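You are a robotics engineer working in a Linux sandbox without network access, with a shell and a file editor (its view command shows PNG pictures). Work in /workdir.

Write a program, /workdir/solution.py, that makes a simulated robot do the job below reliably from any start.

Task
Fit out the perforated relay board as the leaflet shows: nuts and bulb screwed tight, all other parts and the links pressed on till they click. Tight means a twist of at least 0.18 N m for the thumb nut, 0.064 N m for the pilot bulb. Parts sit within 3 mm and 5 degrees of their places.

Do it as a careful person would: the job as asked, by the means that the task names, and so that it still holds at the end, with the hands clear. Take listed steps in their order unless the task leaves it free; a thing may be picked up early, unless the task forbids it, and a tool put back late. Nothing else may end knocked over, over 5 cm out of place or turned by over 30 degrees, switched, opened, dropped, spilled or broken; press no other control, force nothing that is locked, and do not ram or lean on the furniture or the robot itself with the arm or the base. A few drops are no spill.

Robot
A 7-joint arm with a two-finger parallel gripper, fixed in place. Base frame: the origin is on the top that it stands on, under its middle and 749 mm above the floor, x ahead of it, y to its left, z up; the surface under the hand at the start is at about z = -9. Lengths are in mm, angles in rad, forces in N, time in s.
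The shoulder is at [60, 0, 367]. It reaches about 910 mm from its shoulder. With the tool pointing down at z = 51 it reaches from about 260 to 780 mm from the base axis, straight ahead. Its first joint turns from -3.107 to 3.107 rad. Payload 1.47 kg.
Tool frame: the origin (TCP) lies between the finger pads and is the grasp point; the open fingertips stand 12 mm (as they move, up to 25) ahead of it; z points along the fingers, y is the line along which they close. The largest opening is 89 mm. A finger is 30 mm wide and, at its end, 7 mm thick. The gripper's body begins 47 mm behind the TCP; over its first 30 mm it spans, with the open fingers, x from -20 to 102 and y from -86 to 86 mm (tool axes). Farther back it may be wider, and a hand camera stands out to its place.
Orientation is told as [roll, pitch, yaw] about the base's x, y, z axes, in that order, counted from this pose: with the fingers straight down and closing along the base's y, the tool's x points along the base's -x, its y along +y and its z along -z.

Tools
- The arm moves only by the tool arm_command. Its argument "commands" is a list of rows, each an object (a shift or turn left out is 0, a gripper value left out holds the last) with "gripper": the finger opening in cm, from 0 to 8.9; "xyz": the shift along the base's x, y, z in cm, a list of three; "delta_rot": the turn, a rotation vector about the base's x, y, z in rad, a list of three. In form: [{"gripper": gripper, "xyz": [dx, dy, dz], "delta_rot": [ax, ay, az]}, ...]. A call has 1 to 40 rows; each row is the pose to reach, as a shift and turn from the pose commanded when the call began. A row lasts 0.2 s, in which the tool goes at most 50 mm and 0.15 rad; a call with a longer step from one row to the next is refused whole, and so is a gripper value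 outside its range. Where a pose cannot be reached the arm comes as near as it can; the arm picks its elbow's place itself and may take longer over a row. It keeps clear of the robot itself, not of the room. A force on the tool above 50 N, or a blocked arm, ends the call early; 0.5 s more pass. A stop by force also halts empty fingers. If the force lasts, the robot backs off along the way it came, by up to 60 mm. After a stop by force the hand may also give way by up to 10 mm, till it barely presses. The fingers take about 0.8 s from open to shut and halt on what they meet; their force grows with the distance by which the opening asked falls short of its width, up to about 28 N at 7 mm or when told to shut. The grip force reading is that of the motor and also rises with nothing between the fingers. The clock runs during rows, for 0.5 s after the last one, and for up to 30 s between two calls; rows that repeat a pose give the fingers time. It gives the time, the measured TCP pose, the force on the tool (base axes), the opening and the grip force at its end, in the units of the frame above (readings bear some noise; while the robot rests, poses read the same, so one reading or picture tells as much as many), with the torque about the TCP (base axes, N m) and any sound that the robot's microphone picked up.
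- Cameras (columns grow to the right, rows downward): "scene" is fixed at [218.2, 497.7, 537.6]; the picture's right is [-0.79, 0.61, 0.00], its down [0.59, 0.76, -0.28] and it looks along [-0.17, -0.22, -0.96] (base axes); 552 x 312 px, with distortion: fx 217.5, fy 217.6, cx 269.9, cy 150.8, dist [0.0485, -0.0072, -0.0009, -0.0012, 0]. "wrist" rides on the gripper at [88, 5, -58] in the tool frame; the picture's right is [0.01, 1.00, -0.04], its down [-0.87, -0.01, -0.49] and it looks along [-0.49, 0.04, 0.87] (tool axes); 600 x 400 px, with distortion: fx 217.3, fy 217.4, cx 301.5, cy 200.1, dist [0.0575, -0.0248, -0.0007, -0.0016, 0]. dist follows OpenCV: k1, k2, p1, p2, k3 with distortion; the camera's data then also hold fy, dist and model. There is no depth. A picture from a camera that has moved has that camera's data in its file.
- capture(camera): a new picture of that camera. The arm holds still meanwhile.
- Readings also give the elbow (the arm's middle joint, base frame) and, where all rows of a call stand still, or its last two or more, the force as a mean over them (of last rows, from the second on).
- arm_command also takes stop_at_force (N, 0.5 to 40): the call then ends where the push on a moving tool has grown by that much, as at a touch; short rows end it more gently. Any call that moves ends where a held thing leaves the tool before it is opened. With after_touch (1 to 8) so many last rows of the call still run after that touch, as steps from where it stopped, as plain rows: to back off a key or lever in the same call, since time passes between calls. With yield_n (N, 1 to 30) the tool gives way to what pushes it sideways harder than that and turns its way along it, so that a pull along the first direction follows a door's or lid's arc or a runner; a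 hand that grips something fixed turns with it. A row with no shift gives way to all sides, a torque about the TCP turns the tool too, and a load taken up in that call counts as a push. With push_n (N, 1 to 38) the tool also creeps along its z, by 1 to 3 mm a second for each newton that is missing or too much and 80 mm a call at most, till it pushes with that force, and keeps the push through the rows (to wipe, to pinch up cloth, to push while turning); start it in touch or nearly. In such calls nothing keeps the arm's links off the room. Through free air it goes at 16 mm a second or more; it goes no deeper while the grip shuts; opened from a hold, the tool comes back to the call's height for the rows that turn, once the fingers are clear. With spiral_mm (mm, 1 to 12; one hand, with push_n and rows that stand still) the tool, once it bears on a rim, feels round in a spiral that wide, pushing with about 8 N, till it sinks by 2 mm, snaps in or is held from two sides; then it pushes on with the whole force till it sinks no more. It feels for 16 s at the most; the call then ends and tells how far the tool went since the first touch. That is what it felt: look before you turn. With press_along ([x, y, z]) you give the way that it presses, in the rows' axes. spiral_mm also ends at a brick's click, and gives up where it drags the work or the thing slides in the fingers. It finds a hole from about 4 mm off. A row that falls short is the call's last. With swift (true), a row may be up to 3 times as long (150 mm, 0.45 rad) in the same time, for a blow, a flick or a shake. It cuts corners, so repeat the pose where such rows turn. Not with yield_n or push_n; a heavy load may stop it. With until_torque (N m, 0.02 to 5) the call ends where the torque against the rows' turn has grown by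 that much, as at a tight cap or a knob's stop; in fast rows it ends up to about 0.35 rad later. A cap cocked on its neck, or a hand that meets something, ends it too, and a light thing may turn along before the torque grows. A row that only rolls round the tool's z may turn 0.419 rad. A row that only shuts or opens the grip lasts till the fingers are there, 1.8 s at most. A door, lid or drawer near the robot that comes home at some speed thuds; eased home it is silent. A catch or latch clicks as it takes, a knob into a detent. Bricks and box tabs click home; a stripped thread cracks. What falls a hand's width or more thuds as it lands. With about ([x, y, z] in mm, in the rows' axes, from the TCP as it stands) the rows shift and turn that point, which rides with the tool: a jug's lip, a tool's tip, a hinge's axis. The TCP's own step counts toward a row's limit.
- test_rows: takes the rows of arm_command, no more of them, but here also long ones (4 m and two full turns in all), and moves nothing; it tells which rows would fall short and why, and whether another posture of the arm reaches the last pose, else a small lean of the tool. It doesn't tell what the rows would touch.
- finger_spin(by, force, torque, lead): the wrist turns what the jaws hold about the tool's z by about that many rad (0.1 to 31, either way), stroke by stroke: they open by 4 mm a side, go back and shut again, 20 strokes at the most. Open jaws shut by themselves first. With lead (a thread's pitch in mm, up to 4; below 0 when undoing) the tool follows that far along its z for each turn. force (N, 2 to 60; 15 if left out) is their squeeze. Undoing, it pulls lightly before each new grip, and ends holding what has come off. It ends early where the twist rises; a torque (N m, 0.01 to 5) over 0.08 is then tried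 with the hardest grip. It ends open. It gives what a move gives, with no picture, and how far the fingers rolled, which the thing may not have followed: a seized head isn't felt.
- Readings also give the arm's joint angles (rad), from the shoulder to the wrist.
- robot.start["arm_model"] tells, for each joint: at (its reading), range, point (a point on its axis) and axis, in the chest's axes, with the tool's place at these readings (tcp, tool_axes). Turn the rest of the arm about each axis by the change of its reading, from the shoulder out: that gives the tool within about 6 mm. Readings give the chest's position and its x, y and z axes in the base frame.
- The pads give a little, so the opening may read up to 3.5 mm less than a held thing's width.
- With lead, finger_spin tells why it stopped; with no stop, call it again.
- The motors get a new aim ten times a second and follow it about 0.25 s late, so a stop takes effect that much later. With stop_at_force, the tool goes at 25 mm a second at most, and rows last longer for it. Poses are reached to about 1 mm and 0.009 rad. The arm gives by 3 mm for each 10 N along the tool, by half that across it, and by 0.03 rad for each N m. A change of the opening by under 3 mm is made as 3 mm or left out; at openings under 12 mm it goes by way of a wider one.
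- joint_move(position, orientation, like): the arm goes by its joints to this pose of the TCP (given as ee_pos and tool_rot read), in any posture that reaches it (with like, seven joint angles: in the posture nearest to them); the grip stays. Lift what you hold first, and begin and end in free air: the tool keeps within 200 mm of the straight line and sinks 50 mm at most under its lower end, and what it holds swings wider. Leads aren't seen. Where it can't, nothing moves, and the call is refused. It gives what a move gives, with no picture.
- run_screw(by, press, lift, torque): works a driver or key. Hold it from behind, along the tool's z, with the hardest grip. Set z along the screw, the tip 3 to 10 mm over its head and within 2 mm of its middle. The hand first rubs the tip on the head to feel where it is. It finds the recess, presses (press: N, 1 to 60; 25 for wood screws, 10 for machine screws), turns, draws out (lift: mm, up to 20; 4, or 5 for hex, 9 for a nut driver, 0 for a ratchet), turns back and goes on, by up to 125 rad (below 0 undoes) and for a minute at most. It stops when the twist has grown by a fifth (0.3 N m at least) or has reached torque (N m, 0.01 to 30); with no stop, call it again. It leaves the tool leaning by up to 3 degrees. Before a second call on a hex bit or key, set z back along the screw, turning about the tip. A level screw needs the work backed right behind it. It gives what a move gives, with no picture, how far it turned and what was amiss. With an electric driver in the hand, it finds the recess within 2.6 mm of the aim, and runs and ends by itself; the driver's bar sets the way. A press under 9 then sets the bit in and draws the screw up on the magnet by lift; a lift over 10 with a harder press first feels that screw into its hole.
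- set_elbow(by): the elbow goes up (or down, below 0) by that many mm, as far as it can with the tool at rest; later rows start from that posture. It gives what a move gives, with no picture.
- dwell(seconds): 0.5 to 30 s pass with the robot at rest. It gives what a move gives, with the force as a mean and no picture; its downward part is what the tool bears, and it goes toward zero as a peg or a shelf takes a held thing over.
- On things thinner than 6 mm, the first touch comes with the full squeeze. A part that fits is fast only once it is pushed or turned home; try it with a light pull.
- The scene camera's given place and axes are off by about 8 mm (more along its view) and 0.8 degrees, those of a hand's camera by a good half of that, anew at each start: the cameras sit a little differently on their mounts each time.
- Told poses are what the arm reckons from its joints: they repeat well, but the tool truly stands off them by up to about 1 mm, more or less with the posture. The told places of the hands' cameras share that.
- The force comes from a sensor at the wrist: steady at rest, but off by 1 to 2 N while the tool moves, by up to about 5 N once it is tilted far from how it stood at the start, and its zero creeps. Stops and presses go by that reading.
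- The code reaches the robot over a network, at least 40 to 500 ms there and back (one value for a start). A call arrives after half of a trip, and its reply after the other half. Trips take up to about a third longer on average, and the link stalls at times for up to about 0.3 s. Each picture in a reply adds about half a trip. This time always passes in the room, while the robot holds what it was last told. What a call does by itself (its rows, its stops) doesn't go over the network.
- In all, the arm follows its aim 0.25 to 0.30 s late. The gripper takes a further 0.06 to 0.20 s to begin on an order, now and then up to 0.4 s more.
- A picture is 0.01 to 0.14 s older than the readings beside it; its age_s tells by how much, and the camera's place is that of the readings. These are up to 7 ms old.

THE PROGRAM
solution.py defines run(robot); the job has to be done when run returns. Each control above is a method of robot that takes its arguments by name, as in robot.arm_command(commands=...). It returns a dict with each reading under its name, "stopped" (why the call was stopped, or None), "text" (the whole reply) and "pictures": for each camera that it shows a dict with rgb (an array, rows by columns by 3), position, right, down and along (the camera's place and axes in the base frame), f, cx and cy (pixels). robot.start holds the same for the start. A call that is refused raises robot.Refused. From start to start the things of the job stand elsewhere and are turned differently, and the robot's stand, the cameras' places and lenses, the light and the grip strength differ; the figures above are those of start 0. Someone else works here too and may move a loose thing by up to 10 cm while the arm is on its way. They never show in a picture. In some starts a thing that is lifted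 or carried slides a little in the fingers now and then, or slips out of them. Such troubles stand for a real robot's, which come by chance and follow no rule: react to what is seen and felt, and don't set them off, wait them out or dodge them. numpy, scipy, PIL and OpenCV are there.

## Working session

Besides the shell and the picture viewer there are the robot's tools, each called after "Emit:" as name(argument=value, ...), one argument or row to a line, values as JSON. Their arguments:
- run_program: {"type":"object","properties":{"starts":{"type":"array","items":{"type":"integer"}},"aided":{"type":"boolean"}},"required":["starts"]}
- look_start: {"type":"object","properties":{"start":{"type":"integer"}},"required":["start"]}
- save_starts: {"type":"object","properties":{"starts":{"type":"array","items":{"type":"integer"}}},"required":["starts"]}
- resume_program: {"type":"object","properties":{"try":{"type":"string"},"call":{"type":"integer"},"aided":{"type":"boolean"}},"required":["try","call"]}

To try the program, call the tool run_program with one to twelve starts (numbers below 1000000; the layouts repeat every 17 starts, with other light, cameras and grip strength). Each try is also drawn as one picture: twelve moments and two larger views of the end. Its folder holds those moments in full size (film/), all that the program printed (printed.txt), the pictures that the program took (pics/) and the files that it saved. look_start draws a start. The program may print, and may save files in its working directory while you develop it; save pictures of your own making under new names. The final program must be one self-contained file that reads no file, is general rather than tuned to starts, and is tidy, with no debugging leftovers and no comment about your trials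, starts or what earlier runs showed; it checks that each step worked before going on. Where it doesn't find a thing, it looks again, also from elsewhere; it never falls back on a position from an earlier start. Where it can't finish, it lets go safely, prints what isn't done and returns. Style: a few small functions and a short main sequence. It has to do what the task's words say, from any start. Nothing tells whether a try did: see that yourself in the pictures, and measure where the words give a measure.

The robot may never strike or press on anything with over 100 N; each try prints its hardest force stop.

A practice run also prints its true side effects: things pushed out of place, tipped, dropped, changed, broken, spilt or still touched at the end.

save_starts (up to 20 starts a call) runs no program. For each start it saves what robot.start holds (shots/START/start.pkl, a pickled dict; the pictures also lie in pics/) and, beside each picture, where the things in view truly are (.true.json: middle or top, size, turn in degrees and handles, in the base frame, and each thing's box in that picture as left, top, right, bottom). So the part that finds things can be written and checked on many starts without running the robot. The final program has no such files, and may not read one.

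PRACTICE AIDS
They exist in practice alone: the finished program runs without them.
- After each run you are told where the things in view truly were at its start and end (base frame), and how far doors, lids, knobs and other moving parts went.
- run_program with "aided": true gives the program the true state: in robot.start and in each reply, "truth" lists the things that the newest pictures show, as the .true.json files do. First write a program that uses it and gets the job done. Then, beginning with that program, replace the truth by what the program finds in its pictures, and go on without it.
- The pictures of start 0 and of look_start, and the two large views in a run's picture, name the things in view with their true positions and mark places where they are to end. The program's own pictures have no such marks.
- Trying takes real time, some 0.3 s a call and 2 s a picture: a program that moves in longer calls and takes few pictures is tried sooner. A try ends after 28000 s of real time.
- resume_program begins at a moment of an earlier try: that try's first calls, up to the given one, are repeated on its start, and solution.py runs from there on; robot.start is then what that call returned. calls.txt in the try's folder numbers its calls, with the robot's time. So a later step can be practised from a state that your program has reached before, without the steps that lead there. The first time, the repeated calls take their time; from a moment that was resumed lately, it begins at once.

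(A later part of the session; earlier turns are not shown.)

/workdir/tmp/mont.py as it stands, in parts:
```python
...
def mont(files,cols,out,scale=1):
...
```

View /workdir/tmp/a.png

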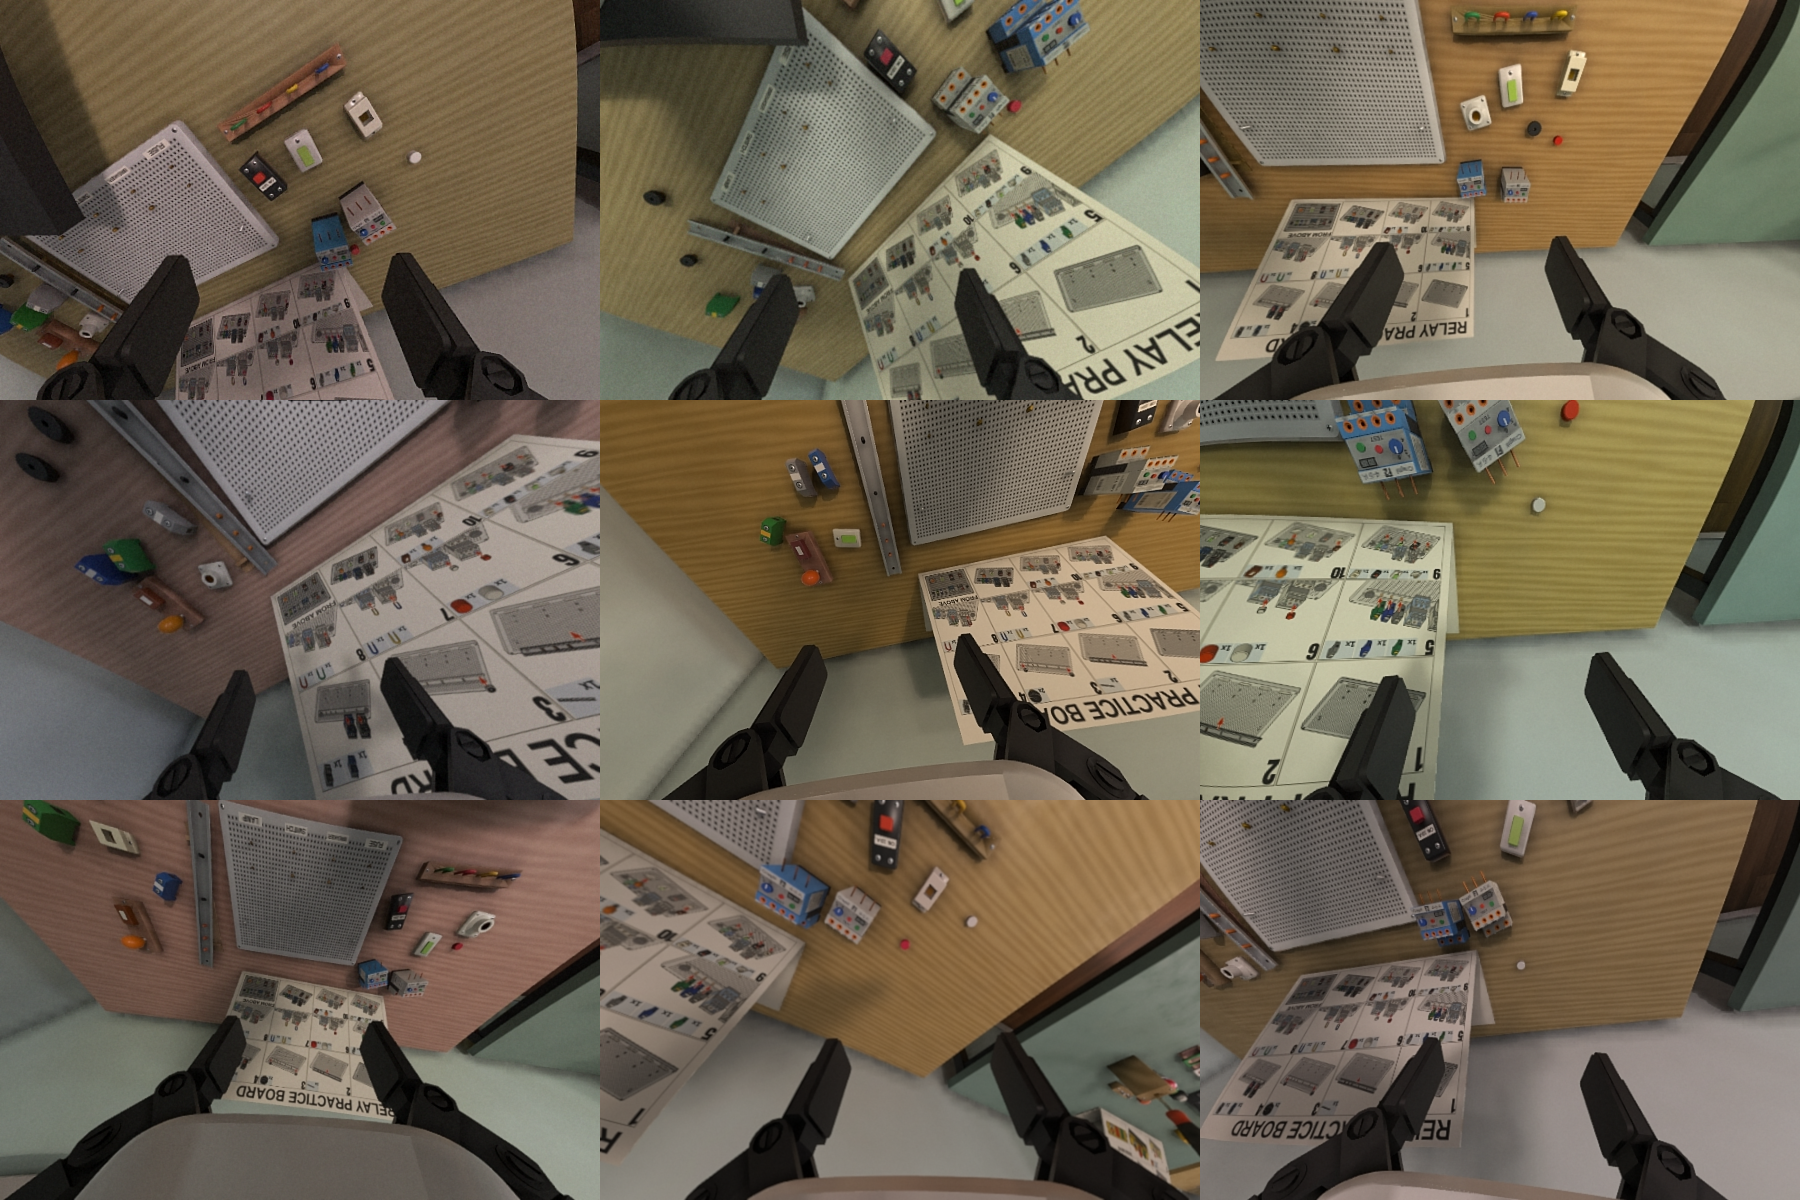

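View /workdir/tmp/b.png

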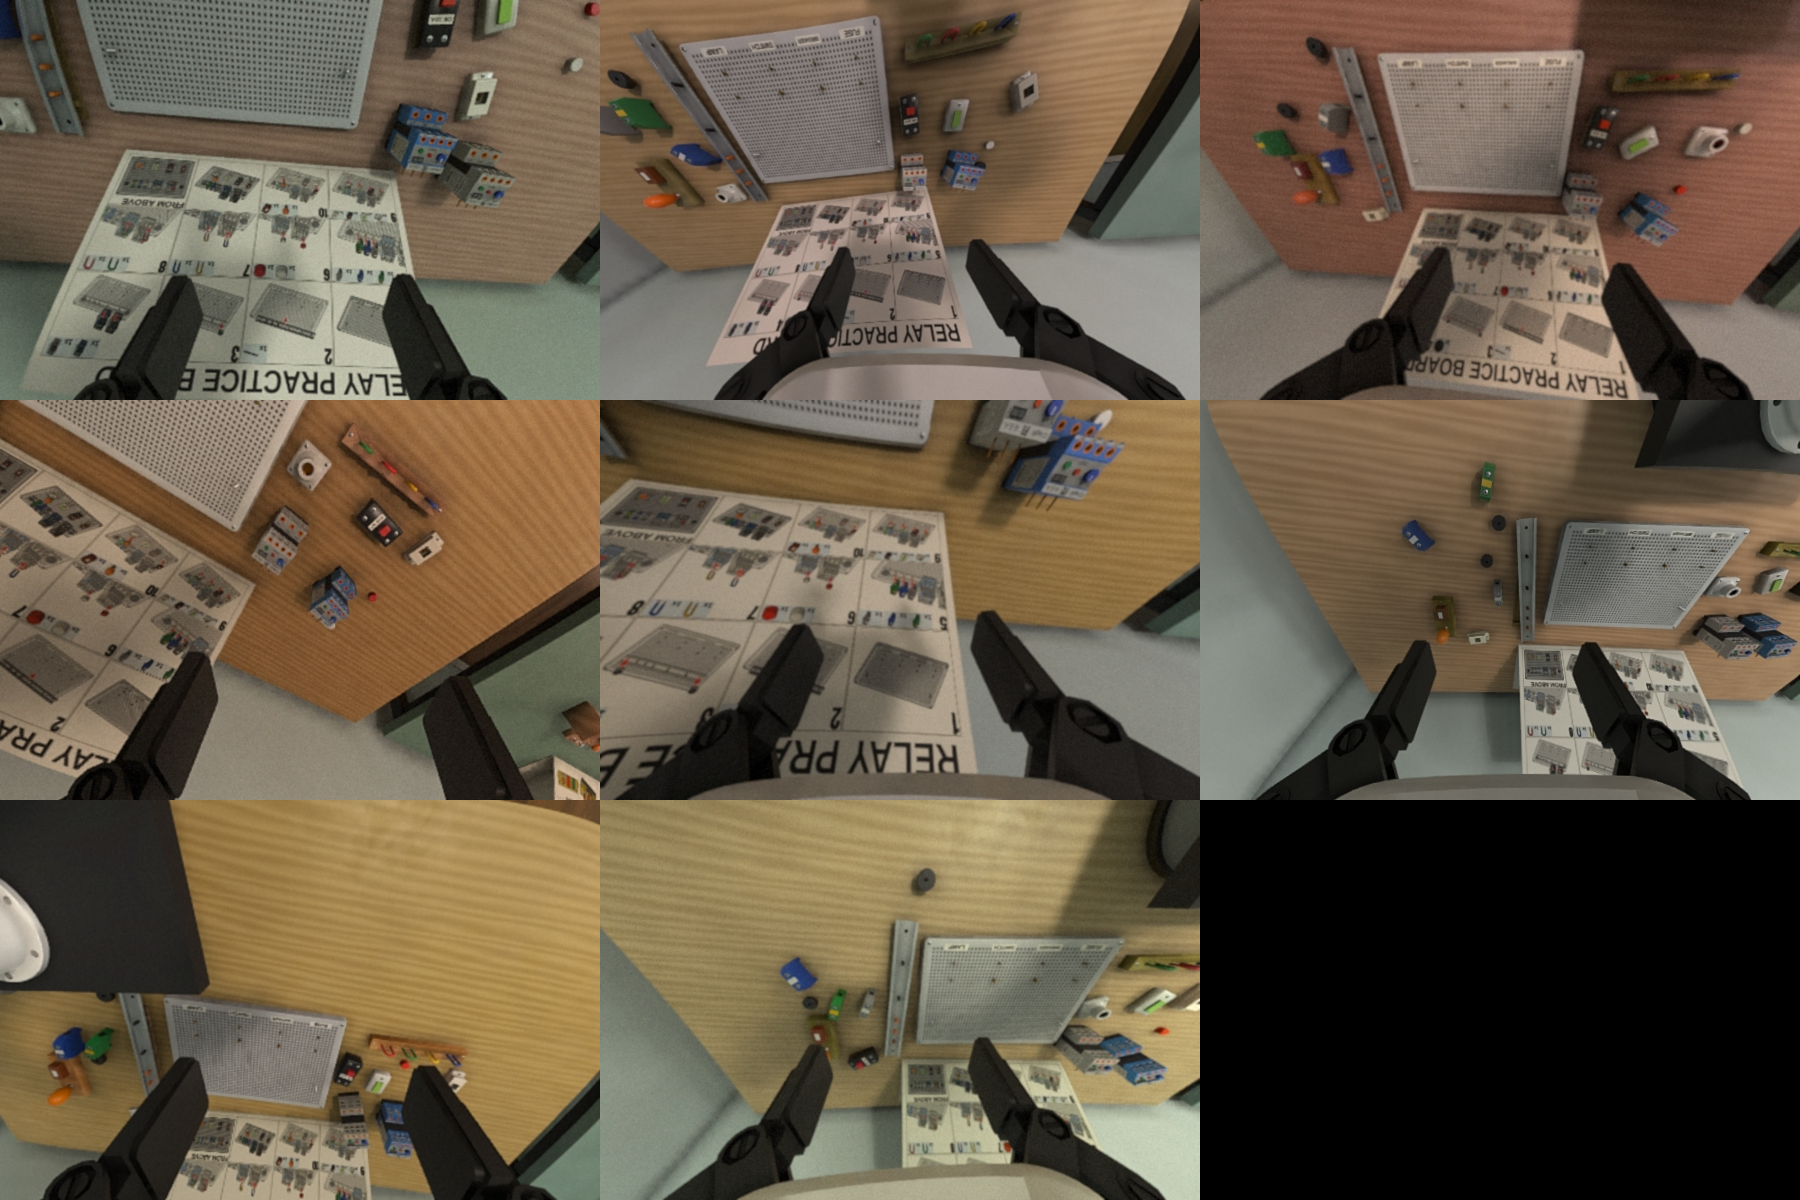

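View /workdir/tmp/c.png

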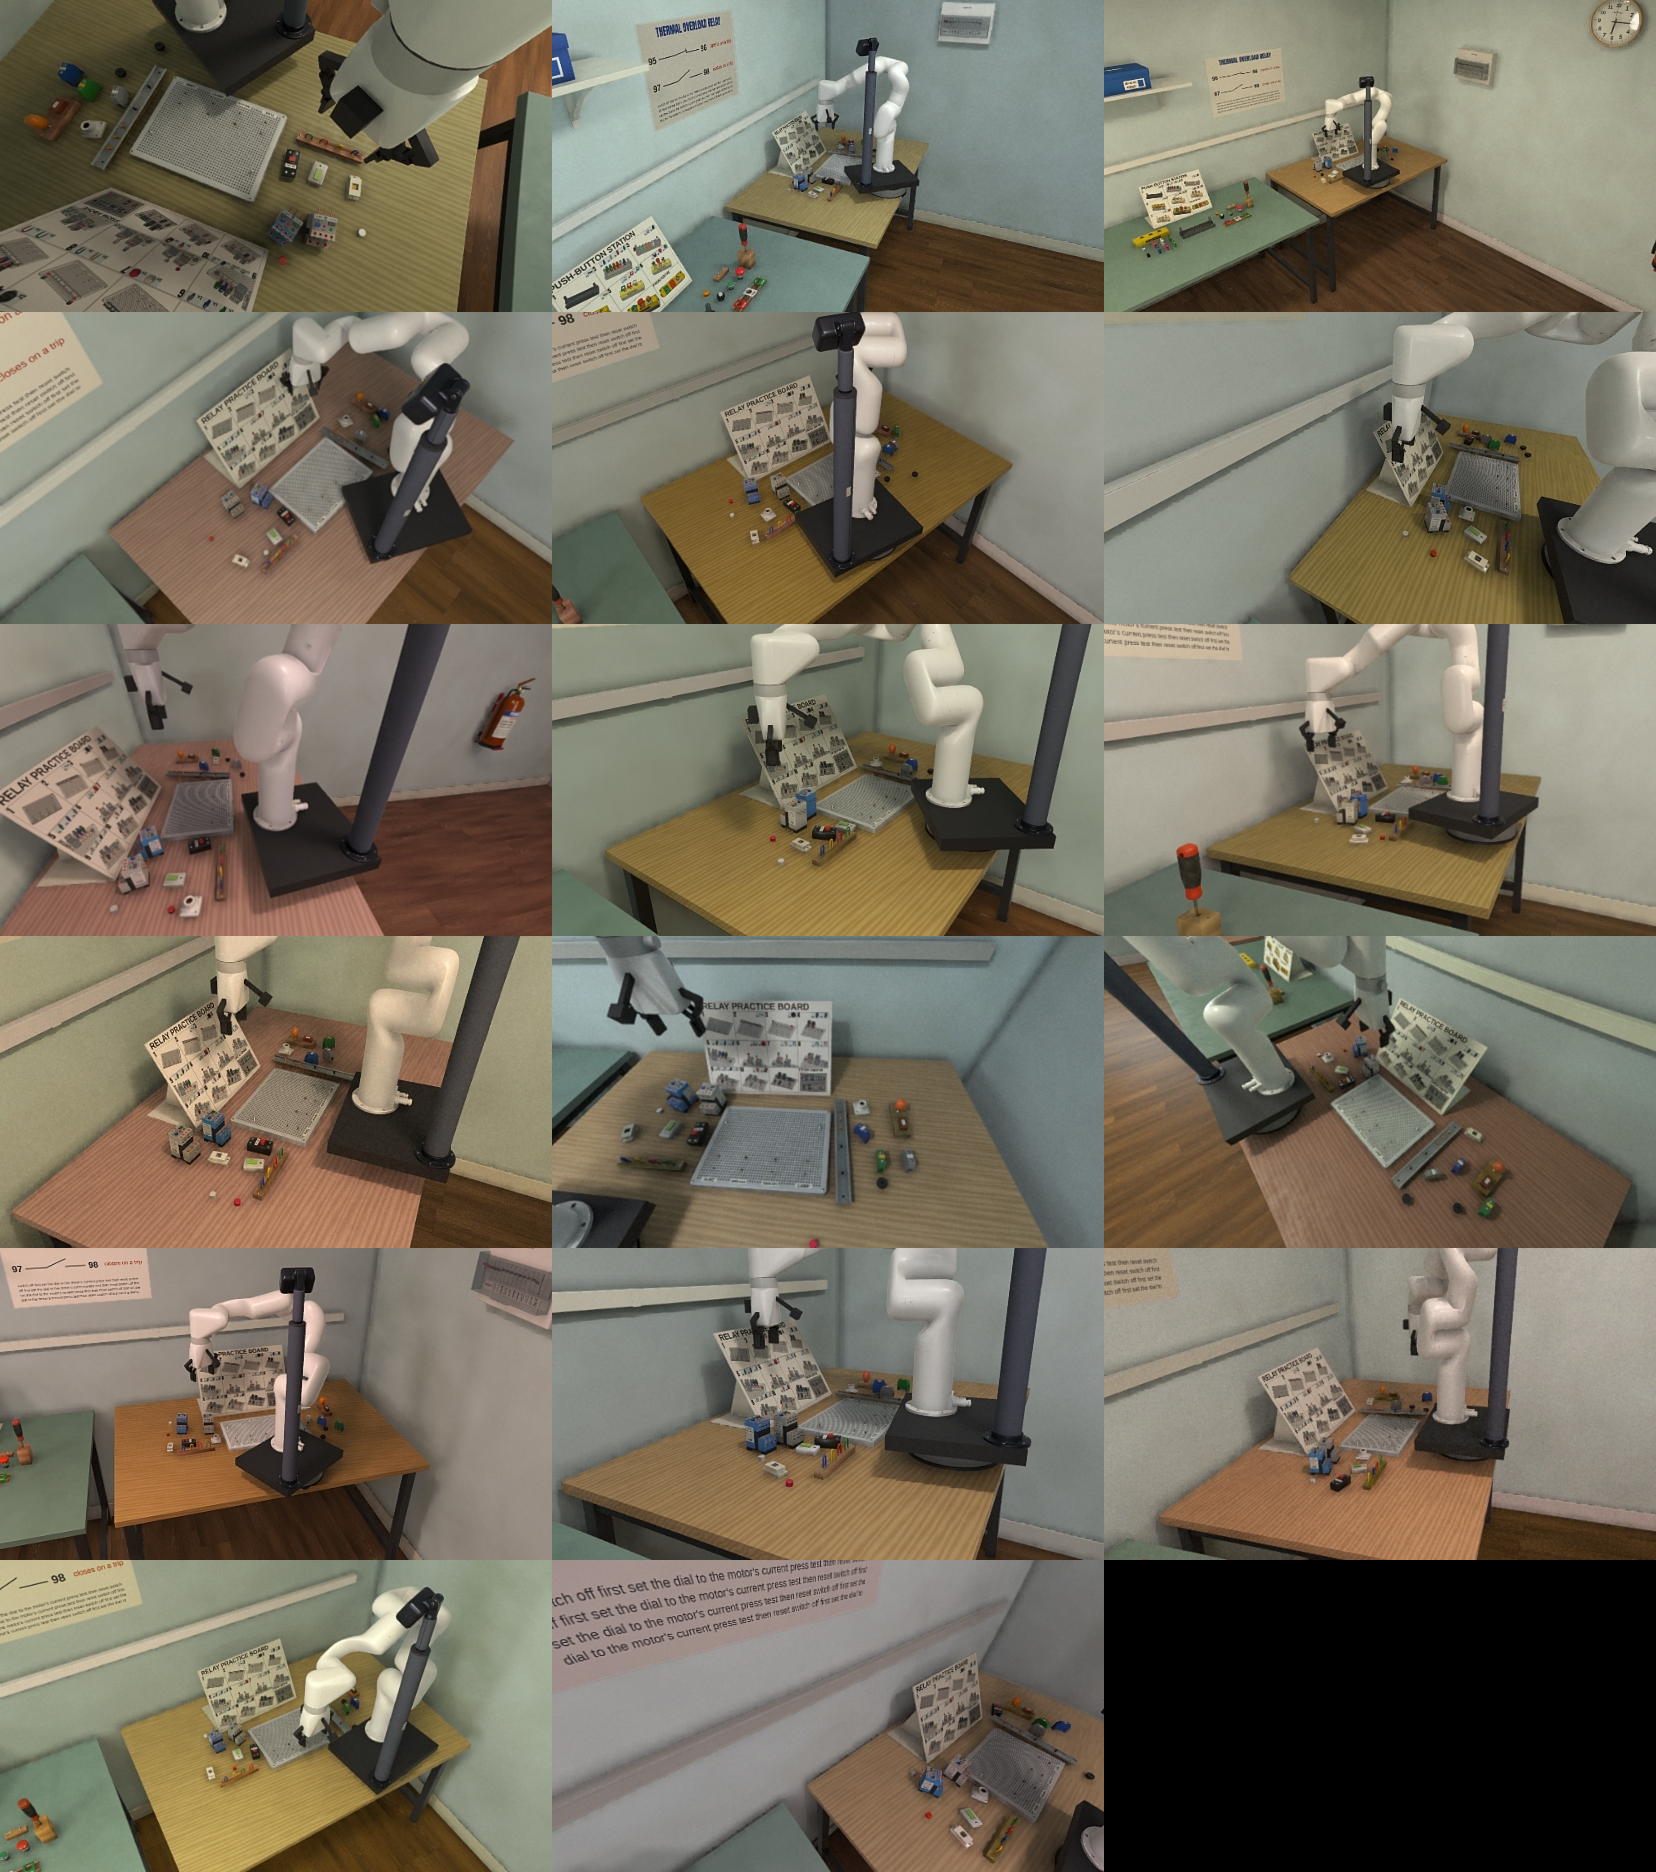

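```bash
cd /workdir; python3 -c "
import json,pickle,numpy as np
np.set_printoptions(precision=2,suppress=True,linewidth=200)
R=np.diag([-1,1,-1.])
for s in range(17):
    d=pickle.load(open(f'shots/{s}/start.pkl','rb'))
    w=d['pictures']['wrist']
    T={}
    for c in ['scene','wrist']:
        for t in json.load(open(f'shots/{s}/pics/000_{c}.true.json'))['things']:
            T[t['name']]=t
    print(s,R@(w['position']-d['ee_pos']),R@w['along'],R@w['right'],w['f'],w['rgb'].shape,w['dist'],w['model'])
    for n in ['relay board leaflet','mounting rail']:
        if n in T: print('     ',n,T[n]['centre'],T[n]['size'],T[n]['yaw'],T[n]['tilt'],T[n]['foot_top_z'])
"; cat shots/*/pics/*.true.json | grep -o '"name": "[^"]*"' | sort | uniq -c
```

```text
0 [ 88.5   4.9 -59.3] [-0.49  0.04  0.87] [ 0.02  1.   -0.04] 217.3 (400, 600, 3) [ 0.06 -0.02 -0.   -0.    0.  ] radial
      mounting rail [355.0, 71.0, 10.0] [310.0, 36.0, 14.0] 31.0 0 [3.0, 17.0]
1 [ 91.5   2.6 -66.8] [-0.47  0.02  0.88] [-0.01  1.   -0.02] 201.6 (400, 600, 3) [ 0.07 -0.02  0.   -0.    0.  ] radial
      relay board leaflet [479.0, 417.0, 136.0] [436.0, 200.0, 276.0] -40.0 0 [-2.0, 274.0]
      mounting rail [484.0, 52.0, 14.0] [316.0, 37.0, 14.0] 64.0 5 [-2.0, 29.0]
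2 [ 83.4   1.8 -60.7] [-0.58  0.06  0.82] [ 0.02  1.   -0.06] 180.9 (400, 600, 3) [ 0.1  -0.02  0.   -0.    0.  ] radial
      relay board leaflet [600.0, -66.0, 115.0] [392.0, 180.0, 248.0] -90.0 0 [-9.0, 239.0]
      mounting rail [345.0, -314.0, 10.0] [307.0, 36.0, 14.0] -6.0 0 [3.0, 17.0]
3 [ 89.8  -3.1 -64.6] [-0.46  0.03  0.89] [-0.05  1.   -0.06] 155.5 (400, 600, 3) [ 0.04  0.   -0.   -0.    0.  ] radial
      relay board leaflet [484.0, 408.0, 131.0] [441.0, 202.0, 278.0] -61.0 0 [-8.0, 270.0]
      mounting rail [330.0, 91.0, 7.0] [297.0, 35.0, 13.0] 36.0 3 [-8.0, 21.0]
4 [ 91.7   6.1 -65.7] [-0.48  0.05  0.88] [-0.02  1.   -0.07] 158.0 (400, 600, 3) [ 0.05 -0.01 -0.   -0.    0.  ] radial
      relay board leaflet [592.0, 65.0, 135.0] [433.0, 198.0, 273.0] -81.0 0 [-2.0, 271.0]
      mounting rail [375.0, -249.0, 17.0] [301.0, 35.0, 14.0] 10.0 0 [10.0, 23.0]
5 [ 92.6  -1.4 -63.9] [-0.53  0.06  0.85] [-0.05  0.99 -0.1 ] 217.7 (400, 600, 3) [ 0.05 -0.02  0.   -0.    0.  ] radial
      mounting rail [289.0, -512.0, 10.0] [318.0, 37.0, 14.0] -3.0 0 [3.0, 17.0]
6 [ 86.8   2.2 -66.5] [-0.58 -0.02  0.81] [0.01 1.   0.04] 144.5 (400, 600, 3) [ 0.04  0.   -0.    0.    0.  ] radial
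      mounting rail [283.0, -459.0, 14.0] [292.0, 34.0, 13.0] -19.0 0 [7.0, 20.0]
7 [ 90.5   1.3 -61.8] [-0.57 -0.06  0.82] [-0.08  1.    0.02] 181.9 (400, 600, 3) [ 0.08 -0.02  0.   -0.    0.  ] radial
      mounting rail [142.0, -378.0, 14.0] [299.0, 35.0, 13.0] -39.0 0 [7.0, 21.0]
8 [ 88.1  -6.5 -61.4] [-0.51 -0.05  0.86] [0.04 1.   0.08] 172.4 (400, 600, 3) [ 0.04 -0.01 -0.    0.    0.  ] radial
      mounting rail [407.0, -326.0, 11.0] [304.0, 35.0, 14.0] 25.0 0 [4.0, 18.0]
9 [ 96.1   1.4 -66.6] [-0.54  0.01  0.84] [ 0.01  1.   -0.01] 235.6 (400, 600, 3) [ 0.04 -0.02  0.    0.    0.  ] radial
      mounting rail [307.0, -252.0, 12.0] [299.0, 35.0, 13.0] -6.0 0 [5.0, 18.0]
10 [ 92.2  -5.  -66.6] [-0.44 -0.06  0.9 ] [-0.1   0.99  0.01] 137.3 (400, 600, 3) [ 0.08 -0.01 -0.   -0.    0.  ] radial
      mounting rail [345.0, -512.0, 17.0] [314.0, 37.0, 14.0] 4.0 0 [10.0, 24.0]
11 [ 87.   -6.3 -65.7] [-0.46 -0.07  0.89] [0.04 0.99 0.1 ] 175.1 (400, 600, 3) [ 0.03 -0.01  0.   -0.    0.  ] radial
      mounting rail [331.0, -513.0, 14.0] [301.0, 35.0, 14.0] 1.0 0 [7.0, 21.0]
12 [ 90.1  -6.6 -66.6] [-0.58 -0.02  0.81] [0.06 1.   0.07] 257.3 (400, 600, 3) [ 0.03 -0.03  0.   -0.    0.  ] radial
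      mounting rail [227.0, -287.0, 15.0] [291.0, 34.0, 13.0] -30.0 0 [9.0, 22.0]
13 [ 84.3   3.8 -62. ] [-0.56 -0.07  0.83] [-0.1   0.99  0.01] 172.2 (400, 600, 3) [ 0.05  0.01 -0.    0.    0.  ] radial
      mounting rail [269.0, -365.0, 12.0] [305.0, 36.0, 14.0] -11.0 0 [5.0, 19.0]
14 [ 89.2  -0.9 -63.9] [-0.54  0.03  0.84] [ 0.02  1.   -0.02] 177.4 (400, 600, 3) [ 0.07 -0.02  0.   -0.    0.  ] radial
      mounting rail [343.0, -226.0, 14.0] [285.0, 33.0, 13.0] 7.0 0 [7.0, 20.0]
15 [ 84.2   5.7 -62.5] [-0.47 -0.06  0.88] [-0.    1.    0.07] 223.6 (400, 600, 3) [ 0.1  -0.04 -0.   -0.    0.  ] radial
      mounting rail [325.0, 31.0, 13.0] [299.0, 35.0, 13.0] -8.0 0 [6.0, 19.0]
16 [ 90.    1.3 -65.6] [-0.51  0.05  0.86] [-0.    1.   -0.06] 175.6 (400, 600, 3) [ 0.04  0.01 -0.    0.    0.  ] radial
      mounting rail [307.0, -441.0, 9.0] [316.0, 37.0, 14.0] -7.0 0 [2.0, 16.0]
     12 "name": "batten lampholder"
     34 "name": "blue overload relay"
     34 "name": "blue terminal block"
     28 "name": "blue terminal link"
     24 "name": "fuse base"
     12 "name": "fuse carrier"
     30 "name": "green terminal block"
     28 "name": "green terminal link"
     34 "name": "grey overload relay"
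     34 "name": "grey terminal block"
     34 "name": "mounting rail"
      8 "name": "pilot bulb"
     30 "name": "red dial cover"
     26 "name": "red terminal link"
      8 "name": "relay board leaflet"
     34 "name": "safety breaker"
     34 "name": "surface switch"
     50 "name": "thumb nut"
     22 "name": "white dial cover"
     28 "name": "yellow terminal link"
```

```bash
cd /workdir; mkdir -p dev; cat > dev/xlib.py <<'E'
import numpy as np, cv2, pickle, json, time
from scipy.spatial.transform import Rotation as Rot
R0=np.diag([-1.,1,-1])
def rz(a): return Rot.from_rotvec([0,0,a]).as_matrix()
def ry(a): return Rot.from_rotvec([0,a,0]).as_matrix()
def rx(a): return Rot.from_rotvec([a,0,0]).as_matrix()
class X:
    def __init__(s,robot):
        s.r=robot; st=robot.start; s.last=st
        s.p=np.array(st['ee_pos'],float); s.R=Rot.from_euler('xyz',st['tool_rot']).as_matrix()@R0
        s.T={}; s.n=0
        if 'pictures' not in st or 'wrist' not in st['pictures']: st=robot.capture(camera='wrist')
        w=st['pictures']['wrist']
        s.cp=s.R.T@(w['position']-s.p); s.cR=s.R.T@np.array([w['right'],w['down'],w['along']]).T
        s.note(st)
    def note(s,r):
        s.last=r
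        t=r.get('truth')
        if t:
            for th in (t['things'] if isinstance(t,dict) else t):
                n=th['name']
                if n=='thumb nut':
                    if 'thumb nut' in s.T and np.linalg.norm(np.subtract(s.T[n]['centre'],th['centre']))>15: n='thumb nut 2'
                s.T[n]=th
        return r
    def sync(s):
        s.p=np.array(s.last['ee_pos'],float); s.R=Rot.from_euler('xyz',s.last['tool_rot']).as_matrix()@R0
    def go(s,p=None,R=None,g=None,step=45,hold=0,**kw):
        p=s.p if p is None else np.array(p,float); R=s.R if R is None else R
        d=p-s.p; w=Rot.from_matrix(R@s.R.T).as_rotvec()
        n=int(max(1,np.ceil(np.linalg.norm(d)/step),np.ceil(np.linalg.norm(w)/.14)))
        rows=[dict(xyz=list(d*min(k,n)/n/10),delta_rot=list(w*min(k,n)/n)) for k in range(1,n+1+hold)]
        if g is not None:
            for r in rows: r['gripper']=g/10
        r=s.note(s.r.arm_command(commands=rows,**kw))
        s.p,s.R=p,R
        if r['stopped'] or np.linalg.norm(np.array(r['ee_pos'])-p)>3:
            print('STOP/short',r['stopped'],p,r['ee_pos'],r['text'][:200]); s.sync()
        return r
    def look(s,target,dist,az,el,**kw):
        # camera looks at target along azimuth az, el below the horizon
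        d=np.array([np.cos(az)*np.cos(el),np.sin(az)*np.cos(el),-np.sin(el)])
        right=np.array([-np.sin(az),np.cos(az),0]); C=np.array([right,np.cross(d,right),d]).T
        u,_,vt=np.linalg.svd(C@s.cR.T); R=u@vt
        return s.go(np.array(target)-d*dist-R@s.cp,R,**kw)
    def cap(s,name=None,cam='wrist'):
        r=s.note(s.r.capture(camera=cam)); s.n+=1
        return r['pictures'][cam]
E
cat dev/xlib.py - > solution.py <<'E'
def run(robot):
    x=X(robot)
    print(type(robot.start['truth']), str(robot.start['truth'])[:600])
    r=x.go([350,0,400]); print(r.keys(), r['text'], r['pictures'].keys())
    x.cap()
    x.go([330,-100,420],rz(-.5)@R0); x.cap()
    for k,v in x.T.items(): print(k,v)
    L=x.T['relay board leaflet']; c=np.array(L['centre']); a=np.radians(L['yaw']); az=a+np.pi/2
    ex=np.array([np.cos(a),np.sin(a),0]); ey=np.array([np.cos(az),np.sin(az),0])
    x.look(c,280,az,.55); x.cap()
    for dz in (75,-5):
      for dx in (-120,0,120):
        x.look(c+ex*dx+ey*dz*.5+[0,0,dz],200,az,.6); x.cap()
E
```

```text
(no output)
```

Emit:
run_program(
  starts=[12],
  aided=true,
)

```text
start 12: the program ran to its end; ended at 14 s after 18 calls; force stops 0; side effects: none; picture: runs/003_start12/film.png
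truly, at the start (base frame, mm): mounting rail middle [227.0, -287.0, 15.0], turned -30.0 degrees; thumb nut middle [61.0, -267.0, 6.0], turned -139.0 degrees; grey overload relay middle [490.0, 60.0, 38.0], turned -126.0 degrees; red dial cover middle [591.0, 221.0, 2.0], turned -147.0 degrees; blue terminal link middle [423.0, 258.0, 23.0], turned -120.0 degrees; red terminal link middle [386.0, 194.0, 23.0], turned -120.0 degrees; blue overload relay middle [578.0, 144.0, 38.0], turned -137.0 degrees; yellow terminal link middle [405.0, 226.0, 23.0], turned -120.0 degrees; green terminal link middle [367.0, 162.0, 23.0], turned -120.0 degrees; grey terminal block middle [194.0, -325.0, 19.0], turned -146.0 degrees; blue terminal block middle [138.0, -357.0, 19.0], turned -91.0 degrees; green terminal block middle [55.0, -385.0, 19.0], turned -97.0 degrees; safety breaker middle [459.0, 201.0, 14.0], turned 142.0 degrees; surface switch middle [292.0, -419.0, 8.0], turned 147.0 degrees; fuse base middle [494.0, 277.0, 7.0], turned -132.0 degrees; fuse carrier middle [188.0, -462.0, 20.0], turned -120.0 degrees
truly, at the end (base frame, mm): mounting rail middle [227.0, -287.0, 15.0], turned -30.0 degrees; thumb nut middle [61.0, -267.0, 6.0], turned -139.0 degrees; grey overload relay middle [490.0, 60.0, 38.0], turned -126.0 degrees; blue overload relay middle [578.0, 144.0, 38.0], turned -137.0 degrees; grey terminal block middle [194.0, -325.0, 19.0], turned -146.0 degrees; blue terminal block middle [138.0, -357.0, 19.0], turned -91.0 degrees; green terminal block middle [55.0, -385.0, 19.0], turned -97.0 degrees; safety breaker middle [459.0, 201.0, 14.0], turned 142.0 degrees; surface switch middle [292.0, -419.0, 8.0], turned 147.0 degrees; fuse base middle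 [494.0, 277.0, 7.0], turned -132.0 degrees; fuse carrier middle [188.0, -462.0, 20.0], turned -120.0 degrees; batten lampholder middle [395.0, 95.0, 12.0], turned -125.0 degrees; pilot bulb middle [233.0, -488.0, 30.0], turned -120.0 degrees; relay board leaflet middle [563.0, -234.0, 140.0], turned -120.0 degrees
'centre': [386.0, 194.0, 23.0], 'size': [19.0, 4.0, 35.0], 'yaw': -120.0, 'tilt': 0, 'foot_top_z': [6.0, 41.0]}
blue overload relay {'name': 'blue overload relay', 'centre': [578.0, 144.0, 38.0], 'size': [44.0, 74.0, 82.0], 'yaw': -137.0, 'tilt': 0, 'foot_top_z': [-3.0, 79.0]}
yellow terminal link {'name': 'yellow terminal link', 'centre': [405.0, 226.0, 23.0], 'size': [14.0, 4.0, 36.0], 'yaw': -120.0, 'tilt': 0, 'foot_top_z': [6.0, 41.0]}
green terminal link {'name': 'green terminal link', 'centre': [367.0, 162.0, 23.0], 'size': [19.0, 4.0, 35.0], 'yaw': -120.0, 'tilt': 0, 'foot_top_z': [6.0, 41.0]}
grey terminal block {'name': 'grey terminal block', 'centre': [194.0, -325.0, 19.0], 'size': [15.0, 47.0, 43.0], 'yaw': -146.0, 'tilt': 0, 'foot_top_z': [-3.0, 40.0]}
blue terminal block {'name': 'blue terminal block', 'centre': [138.0, -357.0, 19.0], 'size': [15.0, 47.0, 43.0], 'yaw': -91.0, 'tilt': 0, 'foot_top_z': [-3.0, 40.0]}
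green terminal block {'name': 'green terminal block', 'centre': [55.0, -385.0, 19.0], 'size': [15.0, 47.0, 43.0], 'yaw': -97.0, 'tilt': 0, 'foot_top_z': [-3.0, 40.0]}
safety breaker {'name': 'safety breaker', 'centre': [459.0, 201.0, 14.0], 'size': [32.0, 64.0, 34.0], 'yaw': 142.0, 'tilt': 0, 'foot_top_z': [-3.0, 31.0]}
surface switch {'name': 'surface switch', 'centre': [292.0, -419.0, 8.0], 'size': [34.0, 50.0, 21.0], 'yaw': 147.0, 'tilt': 0, 'foot_top_z': [-3.0, 18.0]}
fuse base {'name': 'fuse base', 'centre': [494.0, 277.0, 7.0], 'size': [25.0, 54.0, 20.0], 'yaw': -132.0, 'tilt': 0, 'foot_top_z': [-3.0, 17.0]}
fuse carrier {'name': 'fuse carrier', 'centre': [188.0, -462.0, 20.0], 'size': [19.0, 35.0, 24.0], 'yaw': -120.0, 'tilt': 0, 'foot_top_z': [8.0, 32.0]}
batten lampholder {'name': 'batten lampholder', 'centre': [395.0, 95.0, 12.0], 'size': [45.0, 45.0, 31.0], 'yaw': -125.0, 'tilt': 0, 'foot_top_z': [-3.0, 28.0]}
pilot bulb {'name': 'pilot bulb', 'centre': [233.0, -488.0, 30.0], 'size': [27.0, 27.0, 58.0], 'yaw': -120.0, 'tilt': 0, 'foot_top_z': [1.0, 59.0]}
relay board leaflet {'name': 'relay board leaflet', 'centre': [563.0, -234.0, 140.0], 'size': [452.0, 207.0, 285.0], 'yaw': -120.0, 'tilt': 0, 'foot_top_z': [-3.0, 282.0]}
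thumb nut 2 {'name': 'thumb nut', 'centre': [93.0, -331.0, 6.0], 'size': [24.0, 24.0, 17.0], 'yaw': -115.0, 'tilt': 0, 'foot_top_z': [-3.0, 14.0]}
white dial cover {'name': 'white dial cover', 'centre': [663.0, 155.0, 2.0], 'size': [16.0, 15.0, 11.0], 'yaw': -84.0, 'tilt': 0, 'foot_top_z': [-3.0, 8.0]}
```

```bash
cd /workdir; ls runs/003_start12 runs/003_start12/*/ | head -60; head -c 2500 runs/003_start12/printed.txt; cat runs/003_start12/calls.txt | cut -c1-200
```

```text
runs/003_start12:
calls.txt
film
film.png
pics
printed.txt
solution.py

runs/003_start12/film/:
00_0s.png
01_0s.png
02_6s.png
03_6s.png
04_6s.png
05_6s.png
06_12s.png
07_12s.png
08_12s.png
09_12s.png
10_14s.png
11_14s.png

runs/003_start12/pics/:
000_scene.json
000_scene.png
000_wrist.json
000_wrist.png
002_wrist.json
002_wrist.png
004_wrist.json
004_wrist.png
006_wrist.json
006_wrist.png
009_wrist.json
009_wrist.png
011_wrist.json
011_wrist.png
013_wrist.json
013_wrist.png
015_wrist.json
015_wrist.png
018_wrist.json
018_wrist.png
020_wrist.json
020_wrist.png
<class 'list'> [{'name': 'mounting rail', 'centre': [227.0, -287.0, 15.0], 'size': [291.0, 34.0, 13.0], 'yaw': -30.0, 'tilt': 0, 'foot_top_z': [9.0, 22.0]}, {'name': 'thumb nut', 'centre': [61.0, -267.0, 6.0], 'size': [24.0, 24.0, 17.0], 'yaw': -139.0, 'tilt': 0, 'foot_top_z': [-3.0, 14.0]}, {'name': 'grey overload relay', 'centre': [490.0, 60.0, 38.0], 'size': [44.0, 74.0, 82.0], 'yaw': -126.0, 'tilt': 0, 'foot_top_z': [-3.0, 79.0]}, {'name': 'red dial cover', 'centre': [591.0, 221.0, 2.0], 'size': [16.0, 15.0, 11.0], 'yaw': -147.0, 'tilt': 0, 'foot_top_z': [-3.0, 8.0]}, {'name': 'blue terminal link', 'cent
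dict_keys(['stopped', 'text', 'time_s', 'ee_pos', 'tool_rot', 'wrist_force', 'ft_torque', 'finger_gap', 'finger_force', 'joint angles', 'elbow', "joints allow a turn about the tool's z of", 'chest position', 'chest axes', 'truth', 'pictures']) time_s: 1.4
ee_pos: [350.2, 0.1, 399.6]
tool_rot: [0.004, -0.004, 0.0]
wrist_force: [0.2, 0.1, 0.1]
ft_torque: [-0.01, 0.05, -0.01]
finger_gap: 88.9
finger_force: 0.0
joint angles: [1.225, -1.07, -0.737, 2.351, -0.637, 1.689, -2.419]
elbow: [11.9, -235.9, 542.1]
joints allow a turn about the tool's z of: [6.283, -1.396]
chest position: [-0.1, 0.0, 367.0]
chest axes: [[1.0, 0.0, 0.0], [0.0, 1.0, 0.0], [0.0, 0.0, 1.0]] dict_keys([])
mounting rail {'name': 'mounting rail', 'centre': [227.0, -287.0, 15.0], 'size': [291.0, 34.0, 13.0], 'yaw': -30.0, 'tilt': 0, 'foot_top_z': [9.0, 22.0]}
thumb nut {'name': 'thumb nut', 'centre': [61.0, -267.0, 6.0], 'size': [24.0, 24.0, 17.0], 'yaw': -139.0, 'tilt': 0, 'foot_top_z': [-3.0, 14.0]}
grey overload relay {'name': 'grey overload relay', 'centre': [490.0, 60.0, 38.0], 'size': [44.0, 74.0, 82.0], 'yaw': -126.0, 'tilt': 0, 'foot_top_z': [-3.0, 79.0]}
red dial cover {'name': 'red dial cover', 'centre': [591.0, 221.0, 2.0], 'size': [16.0, 15.0, 11.0], 'yaw': -147.0, 'tilt': 0, 'foot_top_z': [-3.0, 8.0]}
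blue terminal link {'name': 'blue terminal link', 'centre': [423.0, 258.0, 23.0], 'size': [14.0, 4.0, 36.0], 'yaw': -120.0, 'tilt': 0, 'foot_top_z': [6.0, 41.0]}
red terminal link {'name': 'red terminal link', 'centre': [386.0, 194.0, 23.0], 'size': [19.0, 4.0, 35.0], 'yaw': -120.0, 'tilt': 0, 'foot_top_z': [6.0, 41.0]}
blue overload relay {'name': 'blue overload relay', 'centre': [578.0, 144.0, 38.0], 'size': [44.0, 74.0, 82.0], 'yaw': -137.0, 'tilt': 0, 'foot_top_z': [-3.0, 79.0]}
yellow terminal link {'name': 'yellow terminal link', 'centre': [405.0, 226.0, 23.0], 'size': [14.01 1.4 s arm_command
2 1.5 s capture
3 2.9 s arm_command
4 3.0 s capture
5 4.6 s arm_command
6 4.7 s capture
7 6.3 s arm_command
8 6.4 s capture
9 7.6 s arm_command
10 7.7 s capture
11 8.9 s arm_command
12 9.0 s capture
13 10.8 s arm_command
14 10.9 s capture
15 12.2 s arm_command
16 12.2 s capture
17 13.5 s arm_command
18 13.6 s capture
```

View /workdir/runs/003_start12/film.png

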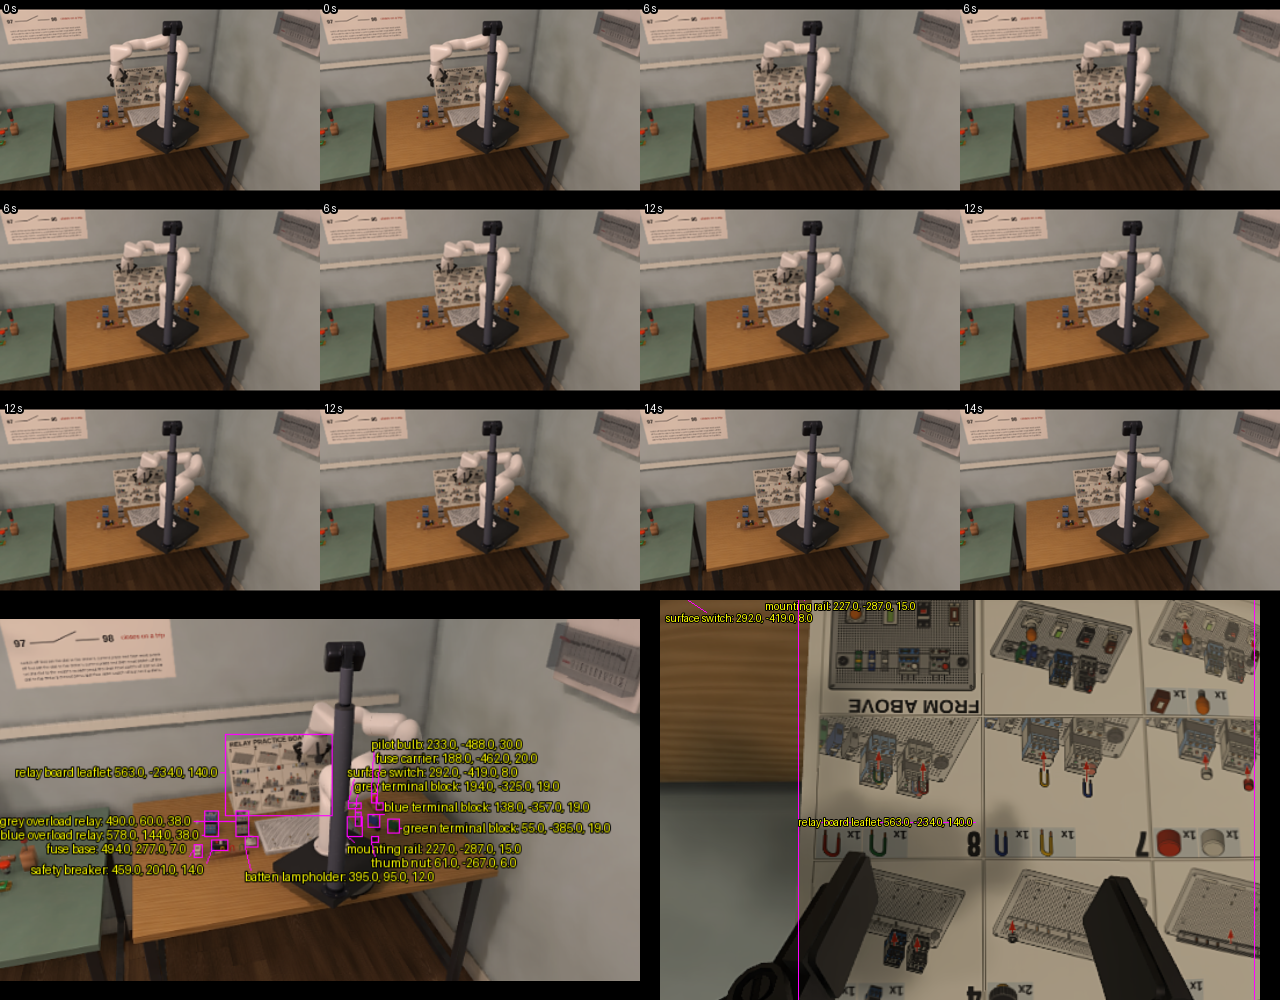

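```bash
cd /workdir; python3 -c "
import cv2
from tmp.mont import mont
f=lambda n: cv2.imread(f'runs/003_start12/pics/{n:03d}_wrist.png')[::-1,::-1]
mont([f(4),f(6)],2,'tmp/a.png',1.5)
"
```

```text
(no output)
```

View /workdir/tmp/a.png

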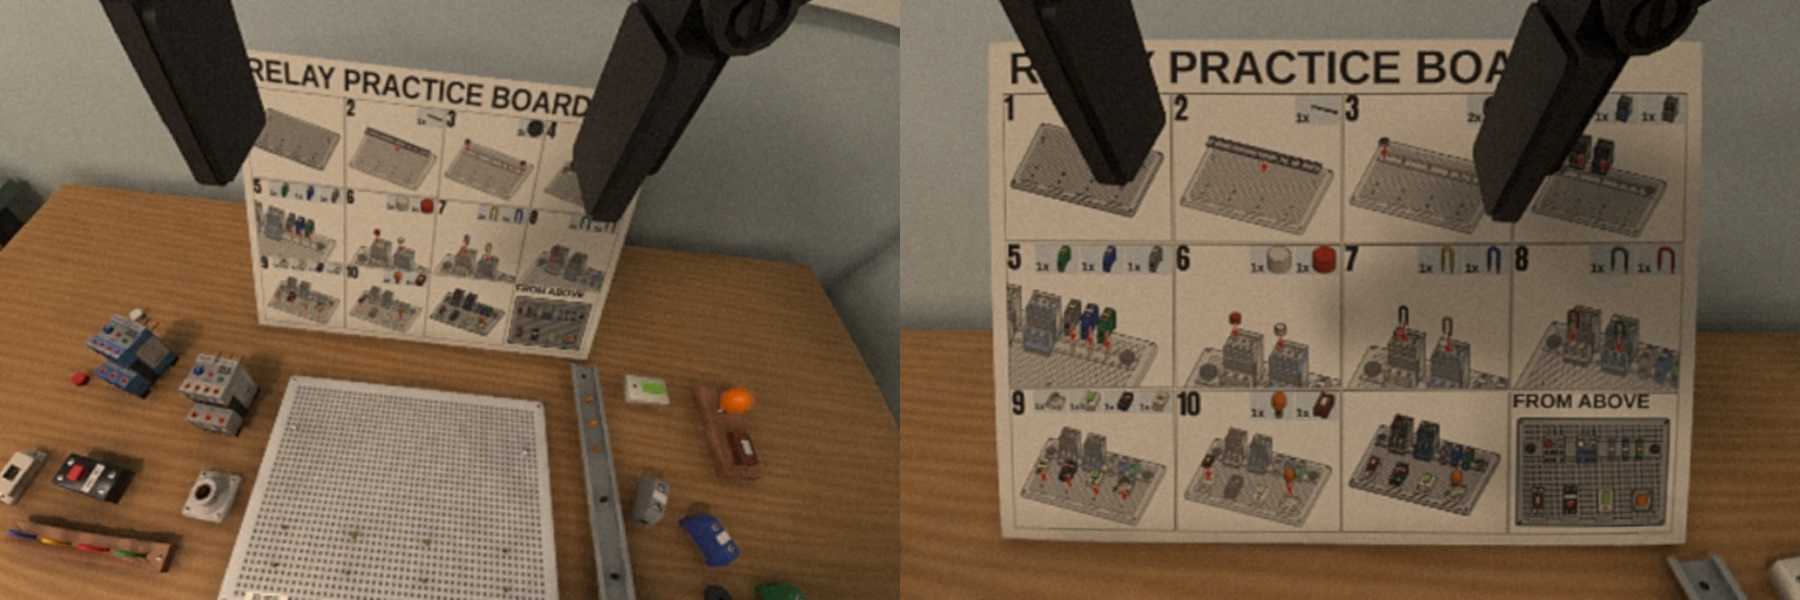

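```bash
cd /workdir; cat > dev/cam.py <<'E'
import numpy as np, cv2, json
class Cam:
    def __init__(s,d,rgb=None):
        s.p=np.array(d['position'],float); R=np.array([d['right'],d['down'],d['along']],float)
        u,_,vt=np.linalg.svd(R); s.R=u@vt
        s.K=np.array([[d['f'],0,d['cx']],[0,d.get('fy',d['f']),d['cy']],[0,0,1]]); s.d=np.array(d.get('dist',np.zeros(5)),float); s.img=rgb
    def proj(s,P):
        P=np.asarray(P,float); q=(P-s.p)@s.R.T; x=q[...,0]/q[...,2]; y=q[...,1]/q[...,2]; r=x*x+y*y
        k1,k2,p1,p2,k3=s.d; f=1+r*(k1+r*(k2+r*k3))
        return np.stack([(x*f+2*p1*x*y+p2*(r+2*x*x))*s.K[0,0]+s.K[0,2],(y*f+p1*(r+2*y*y)+2*p2*x*y)*s.K[1,1]+s.K[1,2]],-1)
    def ray(s,uv):
        n=cv2.undistortPointsIter(np.array(uv,float).reshape(-1,1,2),s.K,s.d,None,None,(3,50,1e-6)).reshape(-1,2)
        d=np.c_[n,np.ones(len(n))]@s.R; d/=np.linalg.norm(d,axis=1)[:,None]
        return d.reshape(np.shape(uv)[:-1]+(3,))
    def atz(s,uv,z):
        d=s.ray(uv); return s.p+d*((z-s.p[2])/d[...,2])[...,None]
    def plane(s,o,ex,ey,xs,ys):
        P=np.array(o)+xs[None,:,None]*np.array(ex)+ys[:,None,None]*np.array(ey)
        uv=s.proj(P).astype(np.float32)
        return cv2.remap(s.img,uv[...,0],uv[...,1],cv2.INTER_CUBIC)
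def load(f):
    f=f.replace('.png','').replace('.json','')
    return Cam(json.load(open(f+'.json')),cv2.imread(f+'.png'))
def tri(cs,uvs):
    A=np.zeros((3,3));b=np.zeros(3)
    for c,u in zip(cs,uvs):
        d=c.ray(u);M=np.eye(3)-np.outer(d,d);A+=M;b+=M@c.p
    return np.linalg.solve(A,b)
E
python3 -c "
from dev.cam import *
a=load('runs/003_start12/pics/004_wrist');b=load('runs/003_start12/pics/006_wrist')
f=lambda x,y:(599-x/1.5,399-y/1.5)
th=np.radians(-120);R=np.array([[np.cos(th),np.sin(th),0],[-np.sin(th),np.cos(th),0],[0,0,1]])
for u,v in [((259,324),(102,539)),((588,359),(786,543)),((346,98),(273,95)),((446,110),(443,96)),((346,187),(274,243)),((432,273),(441,390))]:
    print(R@(tri([a,b],[f(*u),f(*v)])-[563,-234,0]))
"
cat dev/xlib.py - > solution.py <<'E'
def run(robot):
    x=X(robot)
    x.go([330,-100,420],rz(-.5)@R0); x.cap()
    L=x.T['relay board leaflet']; c=np.array(L['centre']); a=np.radians(L['yaw']); az=a+np.pi/2
    ex=np.array([np.cos(a),np.sin(a),0]); ey=np.array([np.cos(az),np.sin(az),0])
    o=c-ey*103; o[2]=-3; up=ey*.5+[0,0,.866]
    for v in (250,155,58):
      for u in (-162,-54,54,162):
        x.look(o+ex*u+up*(v+15),128,az,.7 if v>100 else .8,hold=2); x.cap()
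E
```

```text
[-218.11036077 -110.52812556   18.73184492]
[ 233.45368877 -106.6516579     8.41195975]
[-105.44244637   41.52100556  261.38063885]
[  3.09280426  42.36344122 260.88118666]
[-106.61717051   -3.44374191  178.83049428]
[  4.21627179 -23.52650367  61.93747304]
```

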